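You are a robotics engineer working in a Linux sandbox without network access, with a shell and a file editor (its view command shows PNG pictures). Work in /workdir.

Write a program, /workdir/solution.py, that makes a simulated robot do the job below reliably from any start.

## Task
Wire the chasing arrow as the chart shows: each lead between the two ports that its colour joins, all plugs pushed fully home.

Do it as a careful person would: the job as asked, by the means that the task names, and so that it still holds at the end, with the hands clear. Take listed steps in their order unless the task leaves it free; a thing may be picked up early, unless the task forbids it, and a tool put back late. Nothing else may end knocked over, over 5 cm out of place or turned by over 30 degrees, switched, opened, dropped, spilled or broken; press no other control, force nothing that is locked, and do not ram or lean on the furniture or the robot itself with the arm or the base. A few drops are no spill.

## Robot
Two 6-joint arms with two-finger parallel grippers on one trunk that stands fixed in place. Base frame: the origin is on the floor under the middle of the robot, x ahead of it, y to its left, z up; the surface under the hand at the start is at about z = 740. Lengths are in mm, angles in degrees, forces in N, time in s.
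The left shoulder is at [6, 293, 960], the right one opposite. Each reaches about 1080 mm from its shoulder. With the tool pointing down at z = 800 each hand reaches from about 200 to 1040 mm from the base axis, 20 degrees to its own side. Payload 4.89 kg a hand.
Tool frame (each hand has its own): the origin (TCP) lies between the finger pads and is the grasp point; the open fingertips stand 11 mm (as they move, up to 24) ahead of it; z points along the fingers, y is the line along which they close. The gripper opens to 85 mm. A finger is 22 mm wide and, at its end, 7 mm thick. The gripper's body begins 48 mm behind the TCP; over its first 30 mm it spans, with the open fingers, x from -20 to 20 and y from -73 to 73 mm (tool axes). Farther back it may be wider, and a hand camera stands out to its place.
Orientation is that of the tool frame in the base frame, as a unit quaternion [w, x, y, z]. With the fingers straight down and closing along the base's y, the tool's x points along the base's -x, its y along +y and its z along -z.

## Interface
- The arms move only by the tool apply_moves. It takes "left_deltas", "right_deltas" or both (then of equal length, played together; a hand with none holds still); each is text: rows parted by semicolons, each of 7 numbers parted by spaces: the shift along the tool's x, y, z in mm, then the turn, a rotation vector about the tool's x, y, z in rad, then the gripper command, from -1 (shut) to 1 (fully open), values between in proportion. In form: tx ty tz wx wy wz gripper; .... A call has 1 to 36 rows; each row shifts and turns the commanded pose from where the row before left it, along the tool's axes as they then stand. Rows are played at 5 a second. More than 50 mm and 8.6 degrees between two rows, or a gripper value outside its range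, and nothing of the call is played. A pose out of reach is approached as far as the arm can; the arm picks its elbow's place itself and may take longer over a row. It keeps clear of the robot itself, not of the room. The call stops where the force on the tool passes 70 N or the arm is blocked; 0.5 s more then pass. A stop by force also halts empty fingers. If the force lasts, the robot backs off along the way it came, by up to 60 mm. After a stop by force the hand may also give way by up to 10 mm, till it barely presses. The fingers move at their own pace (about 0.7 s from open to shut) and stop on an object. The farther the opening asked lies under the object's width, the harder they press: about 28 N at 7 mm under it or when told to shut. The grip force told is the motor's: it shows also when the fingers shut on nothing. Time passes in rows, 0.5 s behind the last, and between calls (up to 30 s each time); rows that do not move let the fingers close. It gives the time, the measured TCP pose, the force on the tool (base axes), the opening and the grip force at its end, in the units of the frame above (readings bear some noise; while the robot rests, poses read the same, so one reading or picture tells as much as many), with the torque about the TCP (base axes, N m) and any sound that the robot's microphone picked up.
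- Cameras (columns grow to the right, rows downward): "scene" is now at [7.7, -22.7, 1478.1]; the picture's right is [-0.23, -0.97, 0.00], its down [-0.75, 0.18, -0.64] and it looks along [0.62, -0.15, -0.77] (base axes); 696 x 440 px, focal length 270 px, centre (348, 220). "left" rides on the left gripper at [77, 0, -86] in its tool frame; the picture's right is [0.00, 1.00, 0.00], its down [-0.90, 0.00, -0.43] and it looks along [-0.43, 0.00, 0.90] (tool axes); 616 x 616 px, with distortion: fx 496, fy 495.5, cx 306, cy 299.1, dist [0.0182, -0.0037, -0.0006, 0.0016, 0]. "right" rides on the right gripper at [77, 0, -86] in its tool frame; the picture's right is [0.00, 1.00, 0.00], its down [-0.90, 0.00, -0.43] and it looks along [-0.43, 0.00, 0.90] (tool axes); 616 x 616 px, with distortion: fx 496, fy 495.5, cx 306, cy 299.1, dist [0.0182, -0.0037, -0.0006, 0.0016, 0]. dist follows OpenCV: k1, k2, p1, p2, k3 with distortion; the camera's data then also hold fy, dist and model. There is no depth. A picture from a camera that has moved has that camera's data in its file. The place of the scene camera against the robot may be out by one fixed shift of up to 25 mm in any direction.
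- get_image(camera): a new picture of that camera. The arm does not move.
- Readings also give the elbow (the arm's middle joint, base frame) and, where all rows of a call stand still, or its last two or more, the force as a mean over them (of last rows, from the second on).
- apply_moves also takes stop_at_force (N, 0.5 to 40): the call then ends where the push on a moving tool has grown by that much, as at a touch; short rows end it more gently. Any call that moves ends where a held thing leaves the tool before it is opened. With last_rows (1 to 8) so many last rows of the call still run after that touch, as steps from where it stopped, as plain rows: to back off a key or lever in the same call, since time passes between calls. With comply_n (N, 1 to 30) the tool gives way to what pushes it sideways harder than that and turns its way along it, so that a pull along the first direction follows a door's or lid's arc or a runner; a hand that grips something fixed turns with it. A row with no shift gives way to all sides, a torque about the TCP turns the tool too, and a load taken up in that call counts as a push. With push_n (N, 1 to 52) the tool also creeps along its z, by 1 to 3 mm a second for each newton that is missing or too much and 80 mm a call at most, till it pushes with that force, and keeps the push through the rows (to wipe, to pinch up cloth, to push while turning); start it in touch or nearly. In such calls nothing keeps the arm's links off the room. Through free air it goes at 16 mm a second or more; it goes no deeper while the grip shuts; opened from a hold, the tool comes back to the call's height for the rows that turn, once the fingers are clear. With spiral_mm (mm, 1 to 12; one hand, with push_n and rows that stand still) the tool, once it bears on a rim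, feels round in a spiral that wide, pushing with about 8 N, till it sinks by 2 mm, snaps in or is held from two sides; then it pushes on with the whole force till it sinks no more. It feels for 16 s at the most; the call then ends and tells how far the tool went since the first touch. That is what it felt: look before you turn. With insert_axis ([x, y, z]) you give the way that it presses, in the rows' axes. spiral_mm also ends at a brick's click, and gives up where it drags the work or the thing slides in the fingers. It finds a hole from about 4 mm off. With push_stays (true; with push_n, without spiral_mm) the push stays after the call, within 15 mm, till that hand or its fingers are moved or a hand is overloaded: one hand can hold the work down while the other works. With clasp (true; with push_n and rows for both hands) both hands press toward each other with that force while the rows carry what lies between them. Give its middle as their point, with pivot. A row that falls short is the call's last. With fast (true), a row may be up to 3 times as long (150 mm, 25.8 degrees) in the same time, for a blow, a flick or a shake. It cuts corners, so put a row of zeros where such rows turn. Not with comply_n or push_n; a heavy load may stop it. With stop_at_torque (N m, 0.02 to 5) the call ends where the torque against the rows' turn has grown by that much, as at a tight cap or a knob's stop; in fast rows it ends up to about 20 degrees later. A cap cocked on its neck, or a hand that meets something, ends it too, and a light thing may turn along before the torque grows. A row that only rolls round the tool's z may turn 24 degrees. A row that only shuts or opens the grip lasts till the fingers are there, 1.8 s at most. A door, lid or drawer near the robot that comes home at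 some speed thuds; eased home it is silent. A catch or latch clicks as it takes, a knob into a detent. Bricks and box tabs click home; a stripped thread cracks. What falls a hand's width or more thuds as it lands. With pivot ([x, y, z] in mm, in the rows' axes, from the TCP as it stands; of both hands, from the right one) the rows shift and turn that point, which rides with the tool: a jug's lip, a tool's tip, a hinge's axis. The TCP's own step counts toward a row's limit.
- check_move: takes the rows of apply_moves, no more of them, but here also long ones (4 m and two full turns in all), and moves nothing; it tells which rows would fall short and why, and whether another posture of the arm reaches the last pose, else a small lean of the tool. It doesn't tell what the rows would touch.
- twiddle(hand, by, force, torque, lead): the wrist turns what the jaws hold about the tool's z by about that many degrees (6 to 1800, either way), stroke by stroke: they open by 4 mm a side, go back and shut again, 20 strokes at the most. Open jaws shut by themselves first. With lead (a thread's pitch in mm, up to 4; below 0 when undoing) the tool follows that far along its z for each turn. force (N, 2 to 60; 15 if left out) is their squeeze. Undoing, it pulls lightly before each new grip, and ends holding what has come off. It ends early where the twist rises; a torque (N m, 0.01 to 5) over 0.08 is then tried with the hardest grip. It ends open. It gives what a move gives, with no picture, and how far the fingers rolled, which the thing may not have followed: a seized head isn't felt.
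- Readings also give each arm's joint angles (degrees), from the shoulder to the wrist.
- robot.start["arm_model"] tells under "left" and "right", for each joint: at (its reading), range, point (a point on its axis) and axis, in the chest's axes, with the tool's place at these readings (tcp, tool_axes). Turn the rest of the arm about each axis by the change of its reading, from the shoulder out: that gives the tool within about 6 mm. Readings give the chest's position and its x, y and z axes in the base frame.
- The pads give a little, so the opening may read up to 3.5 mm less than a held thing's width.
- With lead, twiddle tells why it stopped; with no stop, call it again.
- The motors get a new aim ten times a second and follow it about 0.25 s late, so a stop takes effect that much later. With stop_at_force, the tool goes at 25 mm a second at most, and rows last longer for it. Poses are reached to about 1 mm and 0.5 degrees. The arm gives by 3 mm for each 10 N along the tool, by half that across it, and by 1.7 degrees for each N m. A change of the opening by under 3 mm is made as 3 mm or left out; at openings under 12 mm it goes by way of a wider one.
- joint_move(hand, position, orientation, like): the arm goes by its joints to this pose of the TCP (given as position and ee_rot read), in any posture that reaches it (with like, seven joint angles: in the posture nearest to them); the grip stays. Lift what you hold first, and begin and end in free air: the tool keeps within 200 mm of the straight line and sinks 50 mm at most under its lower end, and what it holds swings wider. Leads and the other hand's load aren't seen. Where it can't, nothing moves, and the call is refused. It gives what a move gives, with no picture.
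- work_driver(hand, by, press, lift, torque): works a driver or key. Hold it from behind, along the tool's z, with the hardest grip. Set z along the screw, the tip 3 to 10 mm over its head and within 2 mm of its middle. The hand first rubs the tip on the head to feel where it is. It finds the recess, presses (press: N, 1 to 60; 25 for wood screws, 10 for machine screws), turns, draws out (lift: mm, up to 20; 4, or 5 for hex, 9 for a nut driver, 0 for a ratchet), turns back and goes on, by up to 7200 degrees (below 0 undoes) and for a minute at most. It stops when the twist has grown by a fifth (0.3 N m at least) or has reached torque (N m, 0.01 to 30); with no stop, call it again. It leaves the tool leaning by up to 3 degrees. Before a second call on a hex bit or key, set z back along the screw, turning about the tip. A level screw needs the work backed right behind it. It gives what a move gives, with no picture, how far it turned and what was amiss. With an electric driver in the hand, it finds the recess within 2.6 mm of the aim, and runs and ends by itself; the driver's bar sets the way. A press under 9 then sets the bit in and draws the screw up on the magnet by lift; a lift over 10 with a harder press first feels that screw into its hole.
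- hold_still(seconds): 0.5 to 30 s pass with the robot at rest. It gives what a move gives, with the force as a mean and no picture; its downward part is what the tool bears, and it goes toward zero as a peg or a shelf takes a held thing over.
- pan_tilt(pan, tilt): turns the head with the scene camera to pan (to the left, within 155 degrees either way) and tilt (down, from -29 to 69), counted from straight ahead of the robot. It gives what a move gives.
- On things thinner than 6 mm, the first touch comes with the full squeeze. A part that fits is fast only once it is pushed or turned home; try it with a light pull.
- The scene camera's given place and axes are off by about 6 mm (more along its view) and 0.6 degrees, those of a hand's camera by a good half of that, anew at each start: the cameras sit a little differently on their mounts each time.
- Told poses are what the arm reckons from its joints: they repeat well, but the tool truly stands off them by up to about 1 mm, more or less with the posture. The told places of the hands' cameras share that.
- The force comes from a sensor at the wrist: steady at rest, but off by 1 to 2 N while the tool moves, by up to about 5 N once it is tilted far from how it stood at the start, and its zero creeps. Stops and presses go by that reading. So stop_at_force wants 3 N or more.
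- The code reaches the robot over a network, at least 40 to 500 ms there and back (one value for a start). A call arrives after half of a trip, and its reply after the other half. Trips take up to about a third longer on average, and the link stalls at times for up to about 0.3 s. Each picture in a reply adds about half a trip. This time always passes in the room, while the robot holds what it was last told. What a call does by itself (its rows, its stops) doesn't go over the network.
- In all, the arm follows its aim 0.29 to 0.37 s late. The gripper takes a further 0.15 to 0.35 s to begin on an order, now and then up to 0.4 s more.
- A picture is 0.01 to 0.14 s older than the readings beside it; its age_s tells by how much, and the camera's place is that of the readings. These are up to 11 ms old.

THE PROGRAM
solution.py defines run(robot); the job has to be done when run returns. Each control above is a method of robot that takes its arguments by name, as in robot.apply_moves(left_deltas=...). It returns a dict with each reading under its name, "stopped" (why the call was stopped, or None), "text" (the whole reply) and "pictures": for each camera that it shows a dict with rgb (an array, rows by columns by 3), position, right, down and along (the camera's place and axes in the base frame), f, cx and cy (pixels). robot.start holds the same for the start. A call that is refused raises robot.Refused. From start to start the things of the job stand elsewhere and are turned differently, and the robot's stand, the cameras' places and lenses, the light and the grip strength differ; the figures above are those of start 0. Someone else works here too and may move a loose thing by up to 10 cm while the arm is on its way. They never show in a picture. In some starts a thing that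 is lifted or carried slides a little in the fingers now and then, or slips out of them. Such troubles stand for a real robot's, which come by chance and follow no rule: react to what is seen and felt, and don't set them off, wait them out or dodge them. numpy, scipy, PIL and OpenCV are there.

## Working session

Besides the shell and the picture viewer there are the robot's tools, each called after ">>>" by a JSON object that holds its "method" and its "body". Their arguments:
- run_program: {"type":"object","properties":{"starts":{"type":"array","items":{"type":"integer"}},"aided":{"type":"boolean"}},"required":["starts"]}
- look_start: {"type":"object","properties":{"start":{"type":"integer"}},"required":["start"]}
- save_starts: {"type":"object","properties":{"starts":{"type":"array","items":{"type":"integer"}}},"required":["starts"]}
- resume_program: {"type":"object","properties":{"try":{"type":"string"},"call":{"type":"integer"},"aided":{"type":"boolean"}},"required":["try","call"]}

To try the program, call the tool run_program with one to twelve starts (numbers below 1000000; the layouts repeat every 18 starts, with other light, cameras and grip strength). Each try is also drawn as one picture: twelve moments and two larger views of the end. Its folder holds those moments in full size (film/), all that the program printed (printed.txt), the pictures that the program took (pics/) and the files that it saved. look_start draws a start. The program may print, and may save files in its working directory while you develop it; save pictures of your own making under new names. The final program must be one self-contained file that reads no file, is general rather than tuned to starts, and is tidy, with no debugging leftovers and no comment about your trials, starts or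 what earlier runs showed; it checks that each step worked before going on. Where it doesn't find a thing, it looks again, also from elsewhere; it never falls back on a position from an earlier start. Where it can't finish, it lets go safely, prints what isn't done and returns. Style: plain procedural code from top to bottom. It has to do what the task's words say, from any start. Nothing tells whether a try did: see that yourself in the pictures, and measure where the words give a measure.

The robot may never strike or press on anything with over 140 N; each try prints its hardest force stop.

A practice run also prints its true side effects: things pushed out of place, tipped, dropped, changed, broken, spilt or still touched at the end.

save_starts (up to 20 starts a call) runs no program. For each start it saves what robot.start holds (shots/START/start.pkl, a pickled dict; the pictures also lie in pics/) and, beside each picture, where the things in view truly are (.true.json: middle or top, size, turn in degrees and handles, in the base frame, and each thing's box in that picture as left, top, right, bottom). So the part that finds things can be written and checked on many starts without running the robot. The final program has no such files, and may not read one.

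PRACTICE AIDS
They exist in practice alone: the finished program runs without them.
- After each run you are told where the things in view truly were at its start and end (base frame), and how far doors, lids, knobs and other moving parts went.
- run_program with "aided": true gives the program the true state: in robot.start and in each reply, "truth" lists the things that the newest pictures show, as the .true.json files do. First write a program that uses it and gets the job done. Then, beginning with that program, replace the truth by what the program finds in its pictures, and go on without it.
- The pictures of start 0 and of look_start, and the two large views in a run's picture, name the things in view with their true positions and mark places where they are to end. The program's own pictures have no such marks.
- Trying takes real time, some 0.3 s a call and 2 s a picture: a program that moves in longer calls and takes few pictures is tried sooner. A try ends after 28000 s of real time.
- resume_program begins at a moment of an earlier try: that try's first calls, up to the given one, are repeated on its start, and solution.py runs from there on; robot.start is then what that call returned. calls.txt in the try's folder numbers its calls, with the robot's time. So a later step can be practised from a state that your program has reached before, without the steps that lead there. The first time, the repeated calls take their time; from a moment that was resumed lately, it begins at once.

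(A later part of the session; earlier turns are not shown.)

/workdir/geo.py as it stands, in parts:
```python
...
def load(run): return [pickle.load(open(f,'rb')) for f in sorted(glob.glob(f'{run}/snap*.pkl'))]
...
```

```bash
cd /workdir && ls && cat p1_base.py && cat dev1.py
```

```text
dev1.py
geo.py
lib0.py
p1_base.py
pics
runs
shots
solution.py
start0
t_ba.py
t_col.py
t_top.py
v
"""Wire the chasing arrow as its chart shows.

The hand cameras find the ports, are calibrated on them and read the chart. Then each plug is
found on the bench, taken from above, carried to its port, pushed home and checked.
Lengths are in mm, angles in degrees, forces in N.
"""
import cv2
import numpy as np
from scipy import ndimage
from scipy.optimize import least_squares, minimize
from scipy.spatial.transform import Rotation

HANDS = ("left", "right")
COLOURS = ("black", "red", "yellow", "green", "blue")
PORTS = ("OUT", "IN", "1", "2", "3", "4", "A", "B", "C", "D")  # from left to right
BOX_PORTS = {"power": ("OUT",), "flasher": ("IN", "1", "2", "3", "4"), "arrow": ("A", "B", "C", "D")}
PORT_PITCH = {"flasher": (0, 55, 91, 127, 163), "arrow": (0, 60, 120, 180)}

BENCH_Z = 740.0       # nominal; the ports give the measured height
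PORT_HEIGHT = 28.0    # of a port's middle above the bench
HOLE_RADIUS = 3.2
HALF_LENGTH = 13.7    # of a plug's square body
HALF_WIDTH = 6.0
PIN_LENGTH = 9.2
CONE_LENGTH = 9.5
FINGERTIP = 24.0      # ahead of the TCP when the fingers are nearly shut
SHUT = 0.0
OPEN = 85.0
UP = np.array([0.0, 0.0, 1.0])

arms = {}   # per hand: commanded position, yaw, tilt and gap, and the camera's mount error
bench = {}  # measured: the ports, the bench's height, the direction of the row of boxes
latest = {}  # the robot's last readings


class Unfinished(Exception):
    """The job cannot be carried on."""


# ---------------------------------------------------------------- moving

def heading(yaw):
    return np.array([np.cos(np.radians(yaw)), np.sin(np.radians(yaw)), 0.0])


def wrap(angle):
    return (angle + 180.0) % 360.0 - 180.0


def tool_axes(yaw, tilt):
    """Fingers down, leaning forward by tilt, with the hand camera looking toward yaw."""
    return Rotation.from_euler("ZY", [yaw, -tilt], degrees=True).as_matrix() @ np.diag([-1.0, 1.0, -1.0])


def measured(hand):
    w, x, y, z = latest[hand + "_ee_rot"]
    return np.array(latest[hand + "_position"], float), Rotation.from_quat([x, y, z, w]).as_matrix()


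def adopt_measured(hand):
    """Take the measured pose as the commanded one."""
    arm = arms[hand]
    arm["at"], axes = measured(hand)
    yaw = np.degrees(np.arctan2(-axes[0, 1], axes[1, 1]))
    arm["yaw"] += wrap(yaw - arm["yaw"])
    arm["tilt"] = np.degrees(np.arctan2(axes[:, 2] @ heading(yaw), -axes[2, 2]))


def rows_to(hand, at, yaw, tilt, gap, count):
    arm = arms[hand]
    rows, before = [], tool_axes(arm["yaw"], arm["tilt"])
    for share in np.arange(1, count + 1) / count:
        after = tool_axes(arm["yaw"] + share * (yaw - arm["yaw"]), arm["tilt"] + share * (tilt - arm["tilt"]))
        shift = before.T @ (at - arm["at"]) / count
        rows.append([*shift, *Rotation.from_matrix(before.T @ after).as_rotvec(), 2 * gap / OPEN - 1])
        before = after
    return rows


def as_text(rows):
    return "; ".join(" ".join(f"{value:.5f}" for value in row) for row in rows)


def move(robot, hand, at=None, yaw=None, tilt=None, gap=None, step=45.0, rest=0, **options):
    """Go in a straight line; what is left out stays as it is. True if nothing stopped the move."""
    arm = arms[hand]
    at = arm["at"] if at is None else np.array(at, float)
    yaw = arm["yaw"] if yaw is None else yaw
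    tilt = arm["tilt"] if tilt is None else tilt
    gap = arm["gap"] if gap is None else gap
    turn = np.hypot(yaw - arm["yaw"], tilt - arm["tilt"])
    count = int(np.ceil(max(1.0, np.linalg.norm(at - arm["at"]) / step, turn / 8.0)))
    rows = rows_to(hand, at, yaw, tilt, gap, count)
    rows += [[0.0] * 6 + rows[-1][6:]] * rest
    start_yaw = arm["yaw"]
    arm.update(at=at, yaw=yaw, tilt=tilt, gap=gap)
    for first in range(0, len(rows), 36):
        latest.update(robot.apply_moves(**{hand + "_deltas": as_text(rows[first:first + 36])}, **options))
        if latest["stopped"]:
            arm["yaw"] = (start_yaw + yaw) / 2
            adopt_measured(hand)
            return False
    return True


# ---------------------------------------------------------------- cameras

def with_mount(picture, mount):
    """The picture's camera, corrected by a shift and a turn in its own axes."""
    axes = np.array([picture["right"], picture["down"], picture["along"]], float).T
    matrix = np.array([[picture["f"], 0, picture["cx"]], [0, picture["fy"], picture["cy"]], [0, 0, 1.0]])
    return {"rgb": picture["rgb"], "picture": picture, "matrix": matrix, "dist": np.array(picture["dist"], float),
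            "at": np.array(picture["position"], float) + axes @ mount[:3],
            "axes": axes @ Rotation.from_rotvec(mount[3:], degrees=True).as_matrix()}


def snap(robot, hand):
    view = with_mount(robot.get_image(camera=hand)["pictures"][hand], arms[hand]["mount"])
    view["tool"] = measured(hand)
    view["gap"] = latest[hand + "_finger_gap"]
    return view


def project(view, points):
    """Pixels of points (any shape ending in 3)."""
    local = (np.asarray(points, float) - view["at"]) @ view["axes"]
    depth = np.maximum(local[..., 2], 1e-3)
    x, y = np.clip(local[..., 0] / depth, -1.5, 1.5), np.clip(local[..., 1] / depth, -1.5, 1.5)
    k1, k2, p1, p2, k3 = view["dist"]
    r2 = x * x + y * y
    radial = 1 + r2 * (k1 + r2 * (k2 + r2 * k3))
    u = x * radial + 2 * p1 * x * y + p2 * (r2 + 2 * x * x)
    v = y * radial + p1 * (r2 + 2 * y * y) + 2 * p2 * x * y
    matrix = view["matrix"]
    return np.stack([matrix[0, 0] * u + matrix[0, 2], matrix[1, 1] * v + matrix[1, 2]], -1)


def on_level(view, pixels, z):
    """Where the rays through the pixels meet the level z."""
    flat = cv2.undistortPoints(np.array(pixels, float).reshape(-1, 1, 2), view["matrix"], view["dist"])[:, 0]
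    rays = np.c_[flat, np.ones(len(flat))] @ view["axes"].T
    return view["at"] + rays * ((z - view["at"][2]) / np.minimum(rays[:, 2], -1e-6))[:, None]


def sample(view, image, points):
    """The image's values at a grid of points; zero outside the picture."""
    pixels = project(view, points).astype(np.float32)
    return cv2.remap(image, pixels[..., 0], pixels[..., 1], cv2.INTER_LINEAR)


def grey(view):
    if "grey" not in view:
        view["grey"] = cv2.GaussianBlur(view["rgb"].astype(np.float32).mean(2), (0, 0), 0.6)
    return view["grey"]


# ---------------------------------------------------------------- ports and chart

def ring_near(view, point, reach):
    """Look for a port's dark hole in its light ring around the point: its pixel and a score."""
    pitch, half = 0.2, 28
    span = np.arange(-half - int(reach / pitch), half + int(reach / pitch) + 1) * pitch
    points = point + span[None, :, None] * heading(bench["yaw"] + 90) + span[:, None, None] * UP
    patch = sample(view, grey(view), points)
    radius = np.hypot(*np.mgrid[-half:half + 1, -half:half + 1]) * pitch
    pattern = np.clip((radius - HOLE_RADIUS) * 0.8 + 0.5, 0, 1).astype(np.float32)
    inside = radius < half * pitch
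    scores = np.nan_to_num(cv2.matchTemplate(patch, pattern, cv2.TM_CCOEFF_NORMED, mask=inside.astype(np.float32)),
                           nan=0.0, posinf=0.0, neginf=0.0)
    row, col = np.unravel_index(scores.argmax(), scores.shape)
    found = patch[row:row + 2 * half + 1, col:col + 2 * half + 1]
    clear = found[radius < 2].mean() < 0.7 * found[inside & (radius > 4.2)].mean() and found.min() > 0
    return project(view, points[row + half, col + half]), float(scores[row, col]) * clear


def find_rings(view):
    """All that looks like a port, placed at the ports' height: rows of x, y, z and score."""
    dark = cv2.GaussianBlur(grey(view), (0, 0), 1.3)
    dark = 1 - dark / (cv2.GaussianBlur(grey(view), (0, 0), 3.5) + 3)
    rows, cols = np.nonzero((dark == ndimage.maximum_filter(dark, 5)) & (dark > 0.1))
    rings = []
    for point in on_level(view, np.c_[cols, rows], bench["z"] + PORT_HEIGHT):
        if np.linalg.norm(point - view["at"]) < 850:
            pixel, score = ring_near(view, point, 1.5)
            if score > 0.75:
                rings.append([*on_level(view, pixel, point[2])[0], score])
    return np.array(rings).reshape(-1, 4)


def match_row(rings, pitch):
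    """The rings that stand in a row at the given distances, from left to right, or None."""
    best, best_score = None, 0.82
    shares = np.array(pitch)[:, None] / pitch[-1]
    for first in rings[:, :3]:
        for last in rings[:, :3]:
            span = last - first
            if abs(np.linalg.norm(span) / pitch[-1] - 1) > 0.05 or -span[1] < 0.85 * pitch[-1]:
                continue
            apart = np.linalg.norm((first + shares * span)[:, None] - rings[None, :, :3], axis=2)
            chosen = rings[apart.argmin(1)]
            if apart.min(1).max() < 3 and chosen[:, 3].mean() > best_score:
                best, best_score = chosen[:, :3], chosen[:, 3].mean()
    return best


def set_row():
    """The row's direction and the bench's height, from the ports known so far."""
    points = np.array(list(bench["ports"].values()))
    bench["yaw"] = -np.degrees(np.arctan(np.polyfit(points[:, 1], points[:, 0], 1)[0]))
    bench["z"] = points[:, 2].mean() - PORT_HEIGHT


def beside(port, ahead, left, height):
    """A point placed from a port along the row's axes, at a height above the bench."""
    point = bench["ports"][port] + ahead * heading(bench["yaw"]) + left * heading(bench["yaw"] + 90)
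    return np.array([point[0], point[1], bench["z"] + height])


def note_ports(view):
    """Add the boxes that this view shows to the known ports."""
    ports, rings = bench["ports"], find_rings(view)
    for box, pitch in PORT_PITCH.items():
        row = match_row(rings, pitch)
        if row is not None:
            ports.update(zip(BOX_PORTS[box], row))
    if "IN" in ports and len(rings):
        along = (ports["IN"] - ports["4"]) / np.linalg.norm(ports["IN"] - ports["4"])
        left = (rings[:, :3] - ports["IN"]) @ along
        off = np.linalg.norm(rings[:, :3] - ports["IN"] - left[:, None] * along, axis=1)
        scores = rings[:, 3] * (left > 70) * (left < 320) * (off < 12)
        if scores.max() > 0.82:
            ports["OUT"] = rings[scores.argmax(), :3]


def find_ports(robot):
    """Look along the bench from a safe height until all three boxes are found."""
    needs = {"left": BOX_PORTS["power"] + BOX_PORTS["flasher"], "right": BOX_PORTS["arrow"]}
    lanes = {"left": (130, 280, 0), "right": (-330, -200, -460)}
    for hand in HANDS:
        move(robot, hand, [arms[hand]["at"][0], arms[hand]["at"][1], 1030], gap=OPEN)
    for hand in HANDS:
        for x, y in [(x, y) for x in (520, 620, 430) for y in lanes[hand]]:
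            move(robot, hand, [x, y, 980], 0, 32, rest=1)
            note_ports(snap(robot, hand))
            if all(port in bench["ports"] for port in needs[hand]):
                break
        else:
            raise Unfinished("the boxes' ports were not found")
        move(robot, hand, [480, 250 if hand == "left" else -450, 1030], 0, 10)
    set_row()


def adjust(views, names, mount):
    """Fit the camera's mount error and the named ports to the rings seen in the views."""
    points = np.array([bench["ports"][name] for name in names])
    for reach in (11, 3):
        seen = []
        for view in views:
            view = with_mount(view["picture"], mount)
            for index, point in enumerate(points):
                col, row = project(view, point)
                if 25 < col < 591 and 25 < row < 345:
                    pixel, score = ring_near(view, point, reach)
                    if score > 0.88:
                        seen.append((view["picture"], index, pixel))
        if not seen:
            return mount, points, np.zeros(len(names)), np.inf
        prior = points.ravel()

        def misses(x):
            errors = [project(with_mount(picture, x[:6]), x[6 + 3 * i:9 + 3 * i]) - pixel for picture, i, pixel in seen]
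            return np.r_[np.ravel(errors), x[:3] / 30, x[3:6] / 3, (x[6:] - prior) / 300]

        fit = least_squares(misses, np.r_[mount, prior], loss="soft_l1", f_scale=0.5)
        mount, points = fit.x[:6], fit.x[6:].reshape(-1, 3)
    counts = np.bincount([index for _, index, _ in seen], minlength=len(names))
    return mount, points, counts, np.median(np.abs(fit.fun[:2 * len(seen)]))


def calibrate(robot, hand, names):
    """Look at the hand's ports from several sides; this fixes both them and the camera's mount."""
    middle = names[len(names) // 2]
    poses = [(middle, -90, 15, 140, 0, 28), (middle, -65, -35, 145, 40, 20), (middle, -55, 15, 205, 0, 0),
             (middle, -65, 65, 145, -40, 20), (names[0], -60, -60, 170, 15, 8), (names[0], -150, -60, 130, 0, 42),
             (names[0], -85, -10, 140, -25, 25)]
    views = []
    for nudge in (0, 25, -25):
        for port, ahead, left, height, yaw, tilt in poses:
            move(robot, hand, beside(port, ahead, left + nudge, height), bench["yaw"] + yaw, tilt, rest=1)
            views.append(snap(robot, hand))
        mount, points, counts, error = adjust(views, names, arms[hand]["mount"])
        if counts.min() >= 3 and error < 0.5:
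            arms[hand]["mount"] = mount
            bench["ports"].update(zip(names, points))
            return
    raise Unfinished(f"the {hand} camera could not measure its ports")


def chart_strokes(view):
    """The colours of the chart's ten lines where they leave the ports, from left to right, or None."""
    lean = heading(bench["yaw"]) * 0.5 + UP * 0.866
    points = (beside("IN", 80, 0, 0) + np.arange(90, 320.0)[:, None, None] * lean
              - np.arange(-300, 300.0)[None, :, None] * heading(bench["yaw"] + 90))
    image = sample(view, cv2.GaussianBlur(view["rgb"].astype(np.float32), (0, 0), 0.6), points) + 4
    paper = np.percentile(image[:, 200:400].reshape(-1, 3), 70, axis=0)
    red, green, blue = np.moveaxis(image / paper, -1, 0)
    darkest = np.minimum(np.minimum(red, green), blue)
    level = ndimage.grey_closing(darkest, (1, 21))
    ink = (darkest < 0.62 * level) & (level > 0.6)
    votes = {}
    for row in range(len(ink)):
        labels, count = ndimage.label(ink[row])
        strokes = []
        for (run,) in ndimage.find_objects(labels):
            if run.stop - run.start >= 3:
                r, g, b = (channel[row, run].mean() for channel in (red, green, blue))
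                if max(r, g, b) < 1.35 * min(r, g, b):
                    strokes.append("black")
                elif r > 0.9 * g and r > b:
                    strokes.append("red" if r - g > g - b else "yellow")
                else:
                    strokes.append("green" if g > b else "blue")
        if sorted(strokes) == sorted(COLOURS * 2):
            votes[tuple(strokes)] = votes.get(tuple(strokes), 0) + 1
    best = max(votes, key=votes.get, default=None)
    return best if best and votes[best] >= max(6, 0.7 * sum(votes.values())) else None


def read_chart(robot):
    """For each colour, the two ports that it joins, the left one first."""
    for ahead, left, height, tilt in ((-130, 0, 350, 48), (-70, -50, 320, 50), (-70, 50, 320, 50), (-170, 0, 280, 58)):
        move(robot, "left", beside("IN", ahead, left, height), bench["yaw"], tilt, rest=1)
        strokes = chart_strokes(snap(robot, "left"))
        if strokes:
            return {colour: [port for port, stroke in zip(PORTS, strokes) if stroke == colour] for colour in COLOURS}
    raise Unfinished("the chart could not be read")


def lookout(robot, hand):
    """Go to the place from which the hand's camera overlooks its half of the bench."""
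    at = beside("OUT", -140, -40, 410) if hand == "left" else beside("C", -140, 10, 410)
    if np.linalg.norm(at - arms[hand]["at"]) > 1:
        move(robot, hand, at, bench["yaw"], -12, OPEN, rest=1)


def begin(robot):
    latest.update(robot.start)
    bench.update(ports={}, z=BENCH_Z, yaw=0.0)
    for hand in HANDS:
        arms[hand] = {"yaw": 0.0, "gap": OPEN, "mount": np.zeros(6)}
        adopt_measured(hand)

import pickle
_n=[0]
def keep(view,tag):
    pickle.dump({'view':{k:v for k,v in view.items() if k!='grey'},'bench':bench,'arms':arms},open('v_%03d_%s.pkl'%(_n[0],tag),'wb')); _n[0]+=1
def run(robot):
    begin(robot)
    find_ports(robot)
    print({k:v.round(1).tolist() for k,v in bench['ports'].items()},latest['clock'])
    calibrate(robot,'right',PORTS[6:]); lookout(robot,'right')
    calibrate(robot,'left',PORTS[:6]); set_row()
    print({k:v.round(1).tolist() for k,v in bench['ports'].items()},bench['z'],bench['yaw'],[arms[h]['mount'].round(2) for h in HANDS],latest['clock'])
    print(read_chart(robot))
    lookout(robot,'left')
    for h in HANDS: keep(snap(robot,h),h)
```

```bash
cd /workdir && cat geo.py lib0.py t_top.py && ls runs runs/011_start9 && python3 -c "
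import json
d=json.load(open('shots/9/pics/000_scene.true.json'))
print(json.dumps(d)[:5000])"
```

```text
import numpy as np, cv2, pickle, glob
def camR(c): return np.array([c['right'],c['down'],c['along']],float)
def K(c): return np.array([[c['f'],0,c['cx']],[0,c.get('fy',c['f']),c['cy']],[0,0,1.]])
def dist(c): return np.array(c.get('dist',np.zeros(5)),float)
def proj(c,P):
    P=np.asarray(P,float).reshape(-1,3); q=(P-c['position'])@camR(c).T
    return cv2.projectPoints(q,np.zeros(3),np.zeros(3),K(c),dist(c))[0].reshape(-1,2)
def rays(c,uv):
    n=cv2.undistortPoints(np.asarray(uv,float).reshape(-1,1,2),K(c),dist(c)).reshape(-1,2)
    d=np.c_[n,np.ones(len(n))]@camR(c); return d/np.linalg.norm(d,axis=1)[:,None]
def onz(c,uv,z):
    d=rays(c,uv); return c['position']+d*((z-c['position'][2])/d[:,2])[:,None]
def onx(c,uv,x):
    d=rays(c,uv); return c['position']+d*((x-c['position'][0])/d[:,0])[:,None]
def tri(cs,uvs):
    A=np.zeros((3,3));b=np.zeros(3)
    for c,uv in zip(cs,uvs):
        d=rays(c,uv)[0];M=np.eye(3)-np.outer(d,d);A+=M;b+=M@c['position']
    return np.linalg.solve(A,b)
def load(run): return [pickle.load(open(f,'rb')) for f in sorted(glob.glob(f'{run}/snap*.pkl'))]
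from scipy.spatial.transform import Rotation as Rot
def calcam(c,x):
    R=camR(c).T; d=dict(c); d['position']=c['position']+R@x[:3]; R2=R@Rot.from_rotvec(np.radians(x[3:6])).as_matrix()
    d['right'],d['down'],d['along']=R2.T; return d
import numpy as np, cv2, pickle, time
from scipy.spatial.transform import Rotation as Rot

def quatR(q):
    return Rot.from_quat([q[1],q[2],q[3],q[0]]).as_matrix()
def toolR(yaw=0.,tilt=0.):
    """yaw about base z; tilt: fingers lean forward (deg)"""
    return Rot.from_euler('z',yaw,degrees=True).as_matrix()@Rot.from_euler('y',-tilt,degrees=True).as_matrix()@np.diag([-1.,1,-1])
S={}
def note(r):
    S['last']=r
    return r
def pose(h):
    r=S['last']; return np.array(r[h+'_position'],float),quatR(r[h+'_ee_rot'])
def rows_to(p0,R0,p1,R1,g,step=45.,ang=8.,n=None):
    rv=Rot.from_matrix(R0.T@R1).as_rotvec()
    if n is None: n=max(1,int(np.ceil(max(np.linalg.norm(p1-p0)/step,np.degrees(np.linalg.norm(rv))/ang))))
    out=[];R=R0
    for i in range(n):
        out.append(list(R.T@(p1-p0)/n)+list(rv/n)+[g]); R=R@Rot.from_rotvec(rv/n).as_matrix()
    return out
def txt(rows): return '; '.join(' '.join('%.5f'%v for v in r) for r in rows)
def go(robot,h,p,R,g,step=45.,still=0,**k):
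    p0,R0=pose(h)
    rows=rows_to(p0,R0,np.array(p,float),R,g,step)+[[0]*6+[g]]*still
    t=time.time()
    for i in range(0,len(rows),36):
        r=note(robot.apply_moves(**{h+'_deltas':txt(rows[i:i+36])},**k))
    print('go',h,np.round(p,1),'->',r[h+'_position'],r[h+'_force'],r[h+'_finger_gap'],r['stopped'],list(r.get('pictures',{})),'t',r['clock'],'real %.1f'%(time.time()-t))
    return r
N=[0]
def snap(robot,h,tag=''):
    t=time.time()
    r=robot.get_image(camera=h)
    d=dict(r['pictures'][h]); d['reply']={k:v for k,v in r.items() if k!='pictures'}; d['last']={k:v for k,v in S['last'].items() if k!='pictures'}
    pickle.dump(d,open('snap_%03d_%s%s.pkl'%(N[0],h,tag),'wb')); N[0]+=1
    print('snap',N[0]-1,'real %.1f'%(time.time()-t))
    return r
import sys,glob,pickle,json,os,re
from p1_base import *
tiles=[]
feat={k:[] for k in COLOURS+('table',)}
for run in sorted(glob.glob('runs/01[01]_start*'),key=lambda r:int(r.split('start')[1])):
    s=int(run.split('start')[1])
    ds=[pickle.load(open(f,'rb')) for f in sorted(glob.glob(run+'/v_*.pkl'))]
    bench.update(ds[0]['bench'])
    u,v=np.meshgrid(np.arange(60,-400,-2.),np.arange(370,-730,-2.),indexing='ij')
    P=beside('IN',0,0,6)+u[...,None]*heading(bench['yaw'])+v[...,None]*heading(bench['yaw']+90)
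    a,b=[sample(d['view'],d['view']['rgb'],P) for d in ds]
    m=np.where((v>-160)[...,None],a,b); cv2.putText(m,str(s),(5,220),0,.7,(255,255,0),2); tiles.append(m)
    truth=[t for t in json.load(open(f'shots/{s}/pics/000_scene.true.json'))['things'] if 'plug' in t['name']]
    for d in ds:
        vw=d['view']; im=cv2.GaussianBlur(vw['rgb'].astype(np.float32),(0,0),.8)+8
        lg=np.log(im); ab=np.stack([lg[...,0]-lg[...,1],lg[...,2]-lg[...,1]],-1); ab-=np.median(ab[:330].reshape(-1,2),0)
        L=im.mean(2); bg=cv2.medianBlur(L.clip(0,255).astype(np.uint8),51).astype(np.float32)
        F=np.dstack([ab,np.log(L/bg)]).astype(np.float32)
        for t in truth:
            e=heading(t['yaw']+90); n=heading(t['yaw'])
            pts=np.array(t['centre'])+np.arange(-9,10,2)[:,None,None]*e+np.arange(-3,4,1.5)[None,:,None]*n+[0,0,5]
            px=project(vw,np.array(t['centre']))
            if 15<px[0]<600 and 15<px[1]<370: feat[t['name'].split()[0]].append(sample(vw,F,pts).reshape(-1,3))
        feat['table'].append(F[:370].reshape(-1,3)[::50])
tiles.append(tiles[0]*0)
cv2.imwrite('v/a.png',np.vstack([np.hstack(tiles[i:i+3]) for i in range(0,12,3)])[:,:,::-1])
for k,l in feat.items():
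    x=np.vstack(l); print(k,len(l)); print(np.percentile(x,[0.5,5,50,95,99.5] if k!='table' else [3,5,50,95,97],axis=0).T.round(2))
runs:
002_start1
003_start0
004_start0
005_start0
006_start0
007_start0
010_start0
010_start1
010_start2
010_start5
011_start10
011_start3
011_start4
011_start6
011_start7
011_start8
011_start9
012_start0
013_start0

runs/011_start9:
calls.txt
film
film.png
pics
printed.txt
solution.py
v_000_left.pkl
v_001_right.pkl
{"time_s": 0.0, "things": [{"name": "yellow lead", "centre": [583.0, -164.0, 742.0], "corners": [[558.0, -396.0, 746.0], [558.0, -396.0, 746.0], [606.0, 66.0, 746.0], [606.0, 66.0, 746.0]], "top_z": 746.0, "box": [274, 245, 449, 256]}, {"name": "yellow plug", "centre": [604.0, 87.0, 746.0], "size": [12.0, 12.0, 46.0], "yaw": 7.0, "tilt": 90, "foot_top_z": [740.0, 752.0], "box": [256, 251, 275, 259]}, {"name": "yellow plug", "centre": [556.0, -418.0, 746.0], "size": [12.0, 12.0, 46.0], "yaw": 174.0, "tilt": 90, "foot_top_z": [740.0, 752.0], "box": [449, 243, 467, 249]}, {"name": "blue lead", "centre": [634.0, -226.0, 743.0], "corners": [[577.0, -11.0, 747.0], [632.0, -458.0, 746.0], [632.0, -458.0, 746.0], [577.0, -11.0, 747.0]], "top_z": 747.0, "box": [305, 223, 461, 258]}, {"name": "blue plug", "centre": [563.0, 5.0, 747.0], "size": [12.0, 12.0, 46.0], "yaw": 41.0, "tilt": 88, "foot_top_z": [740.0, 753.0], "box": [292, 257, 306, 270]}, {"name": "blue plug", "centre": [633.0, -479.0, 746.0], "size": [12.0, 12.0, 46.0], "yaw": -176.0, "tilt": 90, "foot_top_z": [740.0, 752.0], "box": [460, 219, 476, 225]}, {"name": "red lead", "centre": [696.0, -155.0, 742.0], "corners": [[665.0, -388.0, 746.0], [665.0, -388.0, 746.0], [729.0, 78.0, 746.0], [729.0, 78.0, 746.0]], "top_z": 746.0, "box": [269, 217, 433, 222]}, {"name": "red plug", "centre":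 [732.0, 99.0, 746.0], "size": [12.0, 12.0, 46.0], "yaw": -7.0, "tilt": 90, "foot_top_z": [740.0, 752.0], "box": [253, 217, 269, 223]}, {"name": "red plug", "centre": [662.0, -409.0, 746.0], "size": [12.0, 12.0, 46.0], "yaw": 172.0, "tilt": 90, "foot_top_z": [740.0, 752.0], "box": [433, 215, 449, 220]}, {"name": "green lead", "centre": [786.0, -245.0, 742.0], "corners": [[779.0, -10.0, 746.0], [793.0, -479.0, 746.0], [793.0, -479.0, 746.0], [779.0, -10.0, 746.0]], "top_z": 746.0, "box": [299, 184, 448, 205]}, {"name": "green plug", "centre": [779.0, 12.0, 746.0], "size": [12.0, 12.0, 46.0], "yaw": 1.0, "tilt": 90, "foot_top_z": [740.0, 752.0], "box": [283, 202, 299, 208]}, {"name": "green plug", "centre": [793.0, -501.0, 746.0], "size": [12.0, 12.0, 46.0], "yaw": -178.0, "tilt": 90, "foot_top_z": [740.0, 752.0], "box": [448, 181, 462, 187]}, {"name": "black lead", "centre": [646.0, 267.0, 742.0], "corners": [[599.0, 245.0, 742.0], [704.0, 207.0, 746.0], [724.0, 295.0, 746.0], [618.0, 308.0, 742.0]], "top_z": 746.0, "box": [176, 230, 221, 269]}, {"name": "black plug", "centre": [745.0, 290.0, 746.0], "size": [12.0, 12.0, 46.0], "yaw": -103.0, "tilt": 90, "foot_top_z": [740.0, 752.0], "box": [187, 218, 195, 231]}, {"name": "black plug", "centre": [725.0, 203.0, 746.0], "size": [12.0, 12.0, 46.0], "yaw": -103.0, "tilt": 90, "foot_top_z": [740.0, 752.0], "box": [219, 220, 227, 233]}]}
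```

```bash
cd /workdir && python3 t_top.py | tail -30; ls v; sed -n 1,80p runs/004_start0/calls.txt | cut -c1-220; cat runs/004_start0/solution.py | tail -50
```

```text
black 22
[[ 0.09  0.12  0.14  0.16  0.17]
 [ 0.08  0.1   0.13  0.15  0.16]
 [-0.78 -0.7  -0.57 -0.34 -0.27]]
red 22
[[ 0.7   0.78  1.    1.16  1.24]
 [-0.01  0.    0.05  0.08  0.09]
 [-0.25 -0.19 -0.07  0.04  0.09]]
yellow 20
[[ 0.21  0.23  0.31  0.33  0.33]
 [-1.06 -1.   -0.84 -0.6  -0.51]
 [ 0.05  0.11  0.16  0.23  0.26]]
green 22
[[-0.73 -0.71 -0.52 -0.37 -0.33]
 [-0.42 -0.41 -0.33 -0.24 -0.22]
 [-0.35 -0.3  -0.2  -0.03  0.01]]
blue 24
[[-0.38 -0.36 -0.27 -0.11 -0.09]
 [ 0.51  0.56  0.66  0.73  0.75]
 [-0.16 -0.13 -0.03  0.04  0.07]]
table 22
[[-0.03 -0.02 -0.    0.03  0.13]
 [-0.04 -0.03 -0.    0.02  0.03]
 [-0.25 -0.14  0.    0.03  0.04]]
a.png
b.png
cal_left.npy
cal_right.npy
left0.png
left1.png
left2.png
right0.png
right1.png
right2.png
sc0.png
sc1.png
sc2.png
1 2.3 s apply_moves
2 5.4 s apply_moves
3 7.4 s apply_moves
4 11.1 s apply_moves
5 11.4 s get_image
6 13.6 s apply_moves
7 13.9 s get_image
8 16.0 s apply_moves
9 16.3 s get_image
10 18.2 s apply_moves
11 18.6 s get_image
12 22.4 s apply_moves
13 22.7 s get_image
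14 24.5 s apply_moves
15 24.8 s get_image
16 28.2 s apply_moves
17 30.4 s apply_moves
18 30.7 s get_image
19 32.5 s apply_moves
20 34.1 s apply_moves
21 35.8 s apply_moves
22 37.4 s apply_moves
23 39.0 s apply_moves
24 40.6 s apply_moves
25 41.0 s get_image
26 41.5 s get_image
    for i in range(n):
        out.append(list(R.T@(p1-p0)/n)+list(rv/n)+[g]); R=R@Rot.from_rotvec(rv/n).as_matrix()
    return out
def txt(rows): return '; '.join(' '.join('%.5f'%v for v in r) for r in rows)
def go(robot,h,p,R,g,step=45.,still=0,**k):
    p0,R0=pose(h)
    rows=rows_to(p0,R0,np.array(p,float),R,g,step)+[[0]*6+[g]]*still
    t=time.time()
    for i in range(0,len(rows),36):
        r=note(robot.apply_moves(**{h+'_deltas':txt(rows[i:i+36])},**k))
    print('go',h,np.round(p,1),'->',r[h+'_position'],r[h+'_force'],r[h+'_finger_gap'],r['stopped'],list(r.get('pictures',{})),'t',r['clock'],'real %.1f'%(time.time()-t))
    return r
N=[0]
def snap(robot,h,tag=''):
    t=time.time()
    r=robot.get_image(camera=h)
    d=dict(r['pictures'][h]); d['reply']={k:v for k,v in r.items() if k!='pictures'}; d['last']={k:v for k,v in S['last'].items() if k!='pictures'}
    pickle.dump(d,open('snap_%03d_%s%s.pkl'%(N[0],h,tag),'wb')); N[0]+=1
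    print('snap',N[0]-1,'real %.1f'%(time.time()-t))
    return r
def G(mm): return mm/42.5-1
def tr(robot,h):
    r=snap(robot,h)
    for t in r.get('truth',[]):
        if 'plug' in t['name']: print('   ',t['name'],t['centre'],t['yaw'],t['tilt'])
def run(robot):
    note(robot.start)
    h='left'
    go(robot,h,[580,0,790],toolR(0,0),G(14))
    r=go(robot,h,[580,0,755],toolR(0,0),G(14),step=3,stop_at_force=4); print(r['text'])
    go(robot,h,[580,0,800],toolR(0,0),G(26))
    T=15
    R=toolR(97,T); c=np.array([677,-51,746.]); d=np.array([np.cos(np.radians(97)),np.sin(np.radians(97)),0])
    tip=c-d*2; tip[2]=741+11*np.sin(np.radians(T))
    p=tip-R[:,2]*24
    off=R.T@(c-p); print('off',off)
    go(robot,h,p+[0,0,40],R,G(26)); tr(robot,h)
    go(robot,h,p,R,G(26),step=10,still=1); tr(robot,h)
    r=go(robot,h,p,R,-1,still=4); print(r['text']); tr(robot,h)
    go(robot,h,p+[0,0,40],R,-1,step=15); tr(robot,h)
    port=np.array([765,-125.5,764.]); R=toolR(0,T)
    def at(x): return port+[x-23,0,0]-R@off
    go(robot,h,at(-30)+[0,0,20],R,-1,step=20); tr(robot,h)
    go(robot,h,at(-10),R,-1,step=20,still=1); tr(robot,h)
    go(robot,'right',[640,-330,900],toolR(80,0),1)
    go(robot,'right',[730,-240,790],toolR(90,40),1); tr(robot,'right')
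    for x in np.arange(-4,15,1.5):
        r=go(robot,h,at(x),R,-1,still=2); print(r['left_wrist_torque'],[l for l in r['text'].split('\n') if 'sound' in l or 'click' in l])
        if r['left_force'][0]<-25: break
    tr(robot,h); tr(robot,'right')
```

View /workdir/v/a.png

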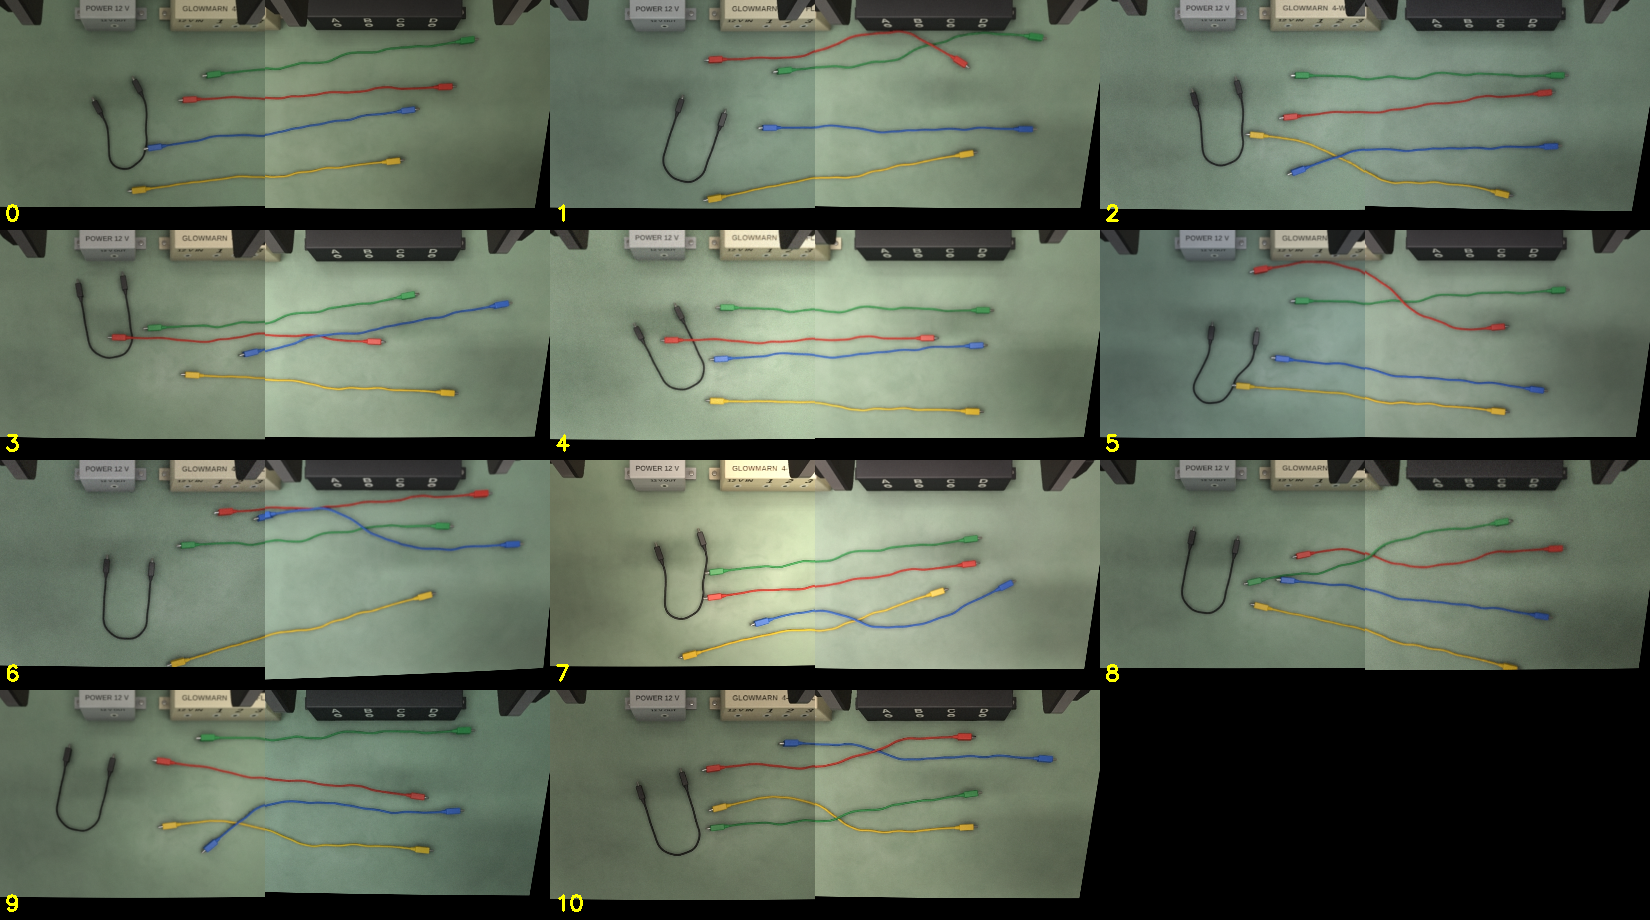

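```bash
cd /workdir && ls runs/004_start0 runs/004_start0/pics && python3 -c "
import cv2,glob,numpy as np,pickle
fs=sorted(glob.glob('runs/004_start0/snap_*.pkl'))
ims=[pickle.load(open(f,'rb'))['rgb'] for f in fs]
ims=ims[:9]
while len(ims)<9: ims.append(ims[0]*0)
cv2.imwrite('v/a.png',np.vstack([np.hstack(ims[i:i+3]) for i in (0,3,6)])[:,:,::-1])
"
```

```text
runs/004_start0:
calls.txt
film
film.png
pics
printed.txt
snap_000_left.pkl
snap_001_left.pkl
snap_002_left.pkl
snap_003_left.pkl
snap_004_left.pkl
snap_005_left.pkl
snap_006_right.pkl
snap_007_left.pkl
snap_008_right.pkl
solution.py

runs/004_start0/pics:
000_left.json
000_left.png
000_right.json
000_right.png
000_scene.json
000_scene.png
007_left.json
007_left.png
009_left.json
009_left.png
011_left.json
011_left.png
014_left.json
014_left.png
017_left.json
017_left.png
019_left.json
019_left.png
023_right.json
023_right.png
032_left.json
032_left.png
033_right.json
033_right.png
```

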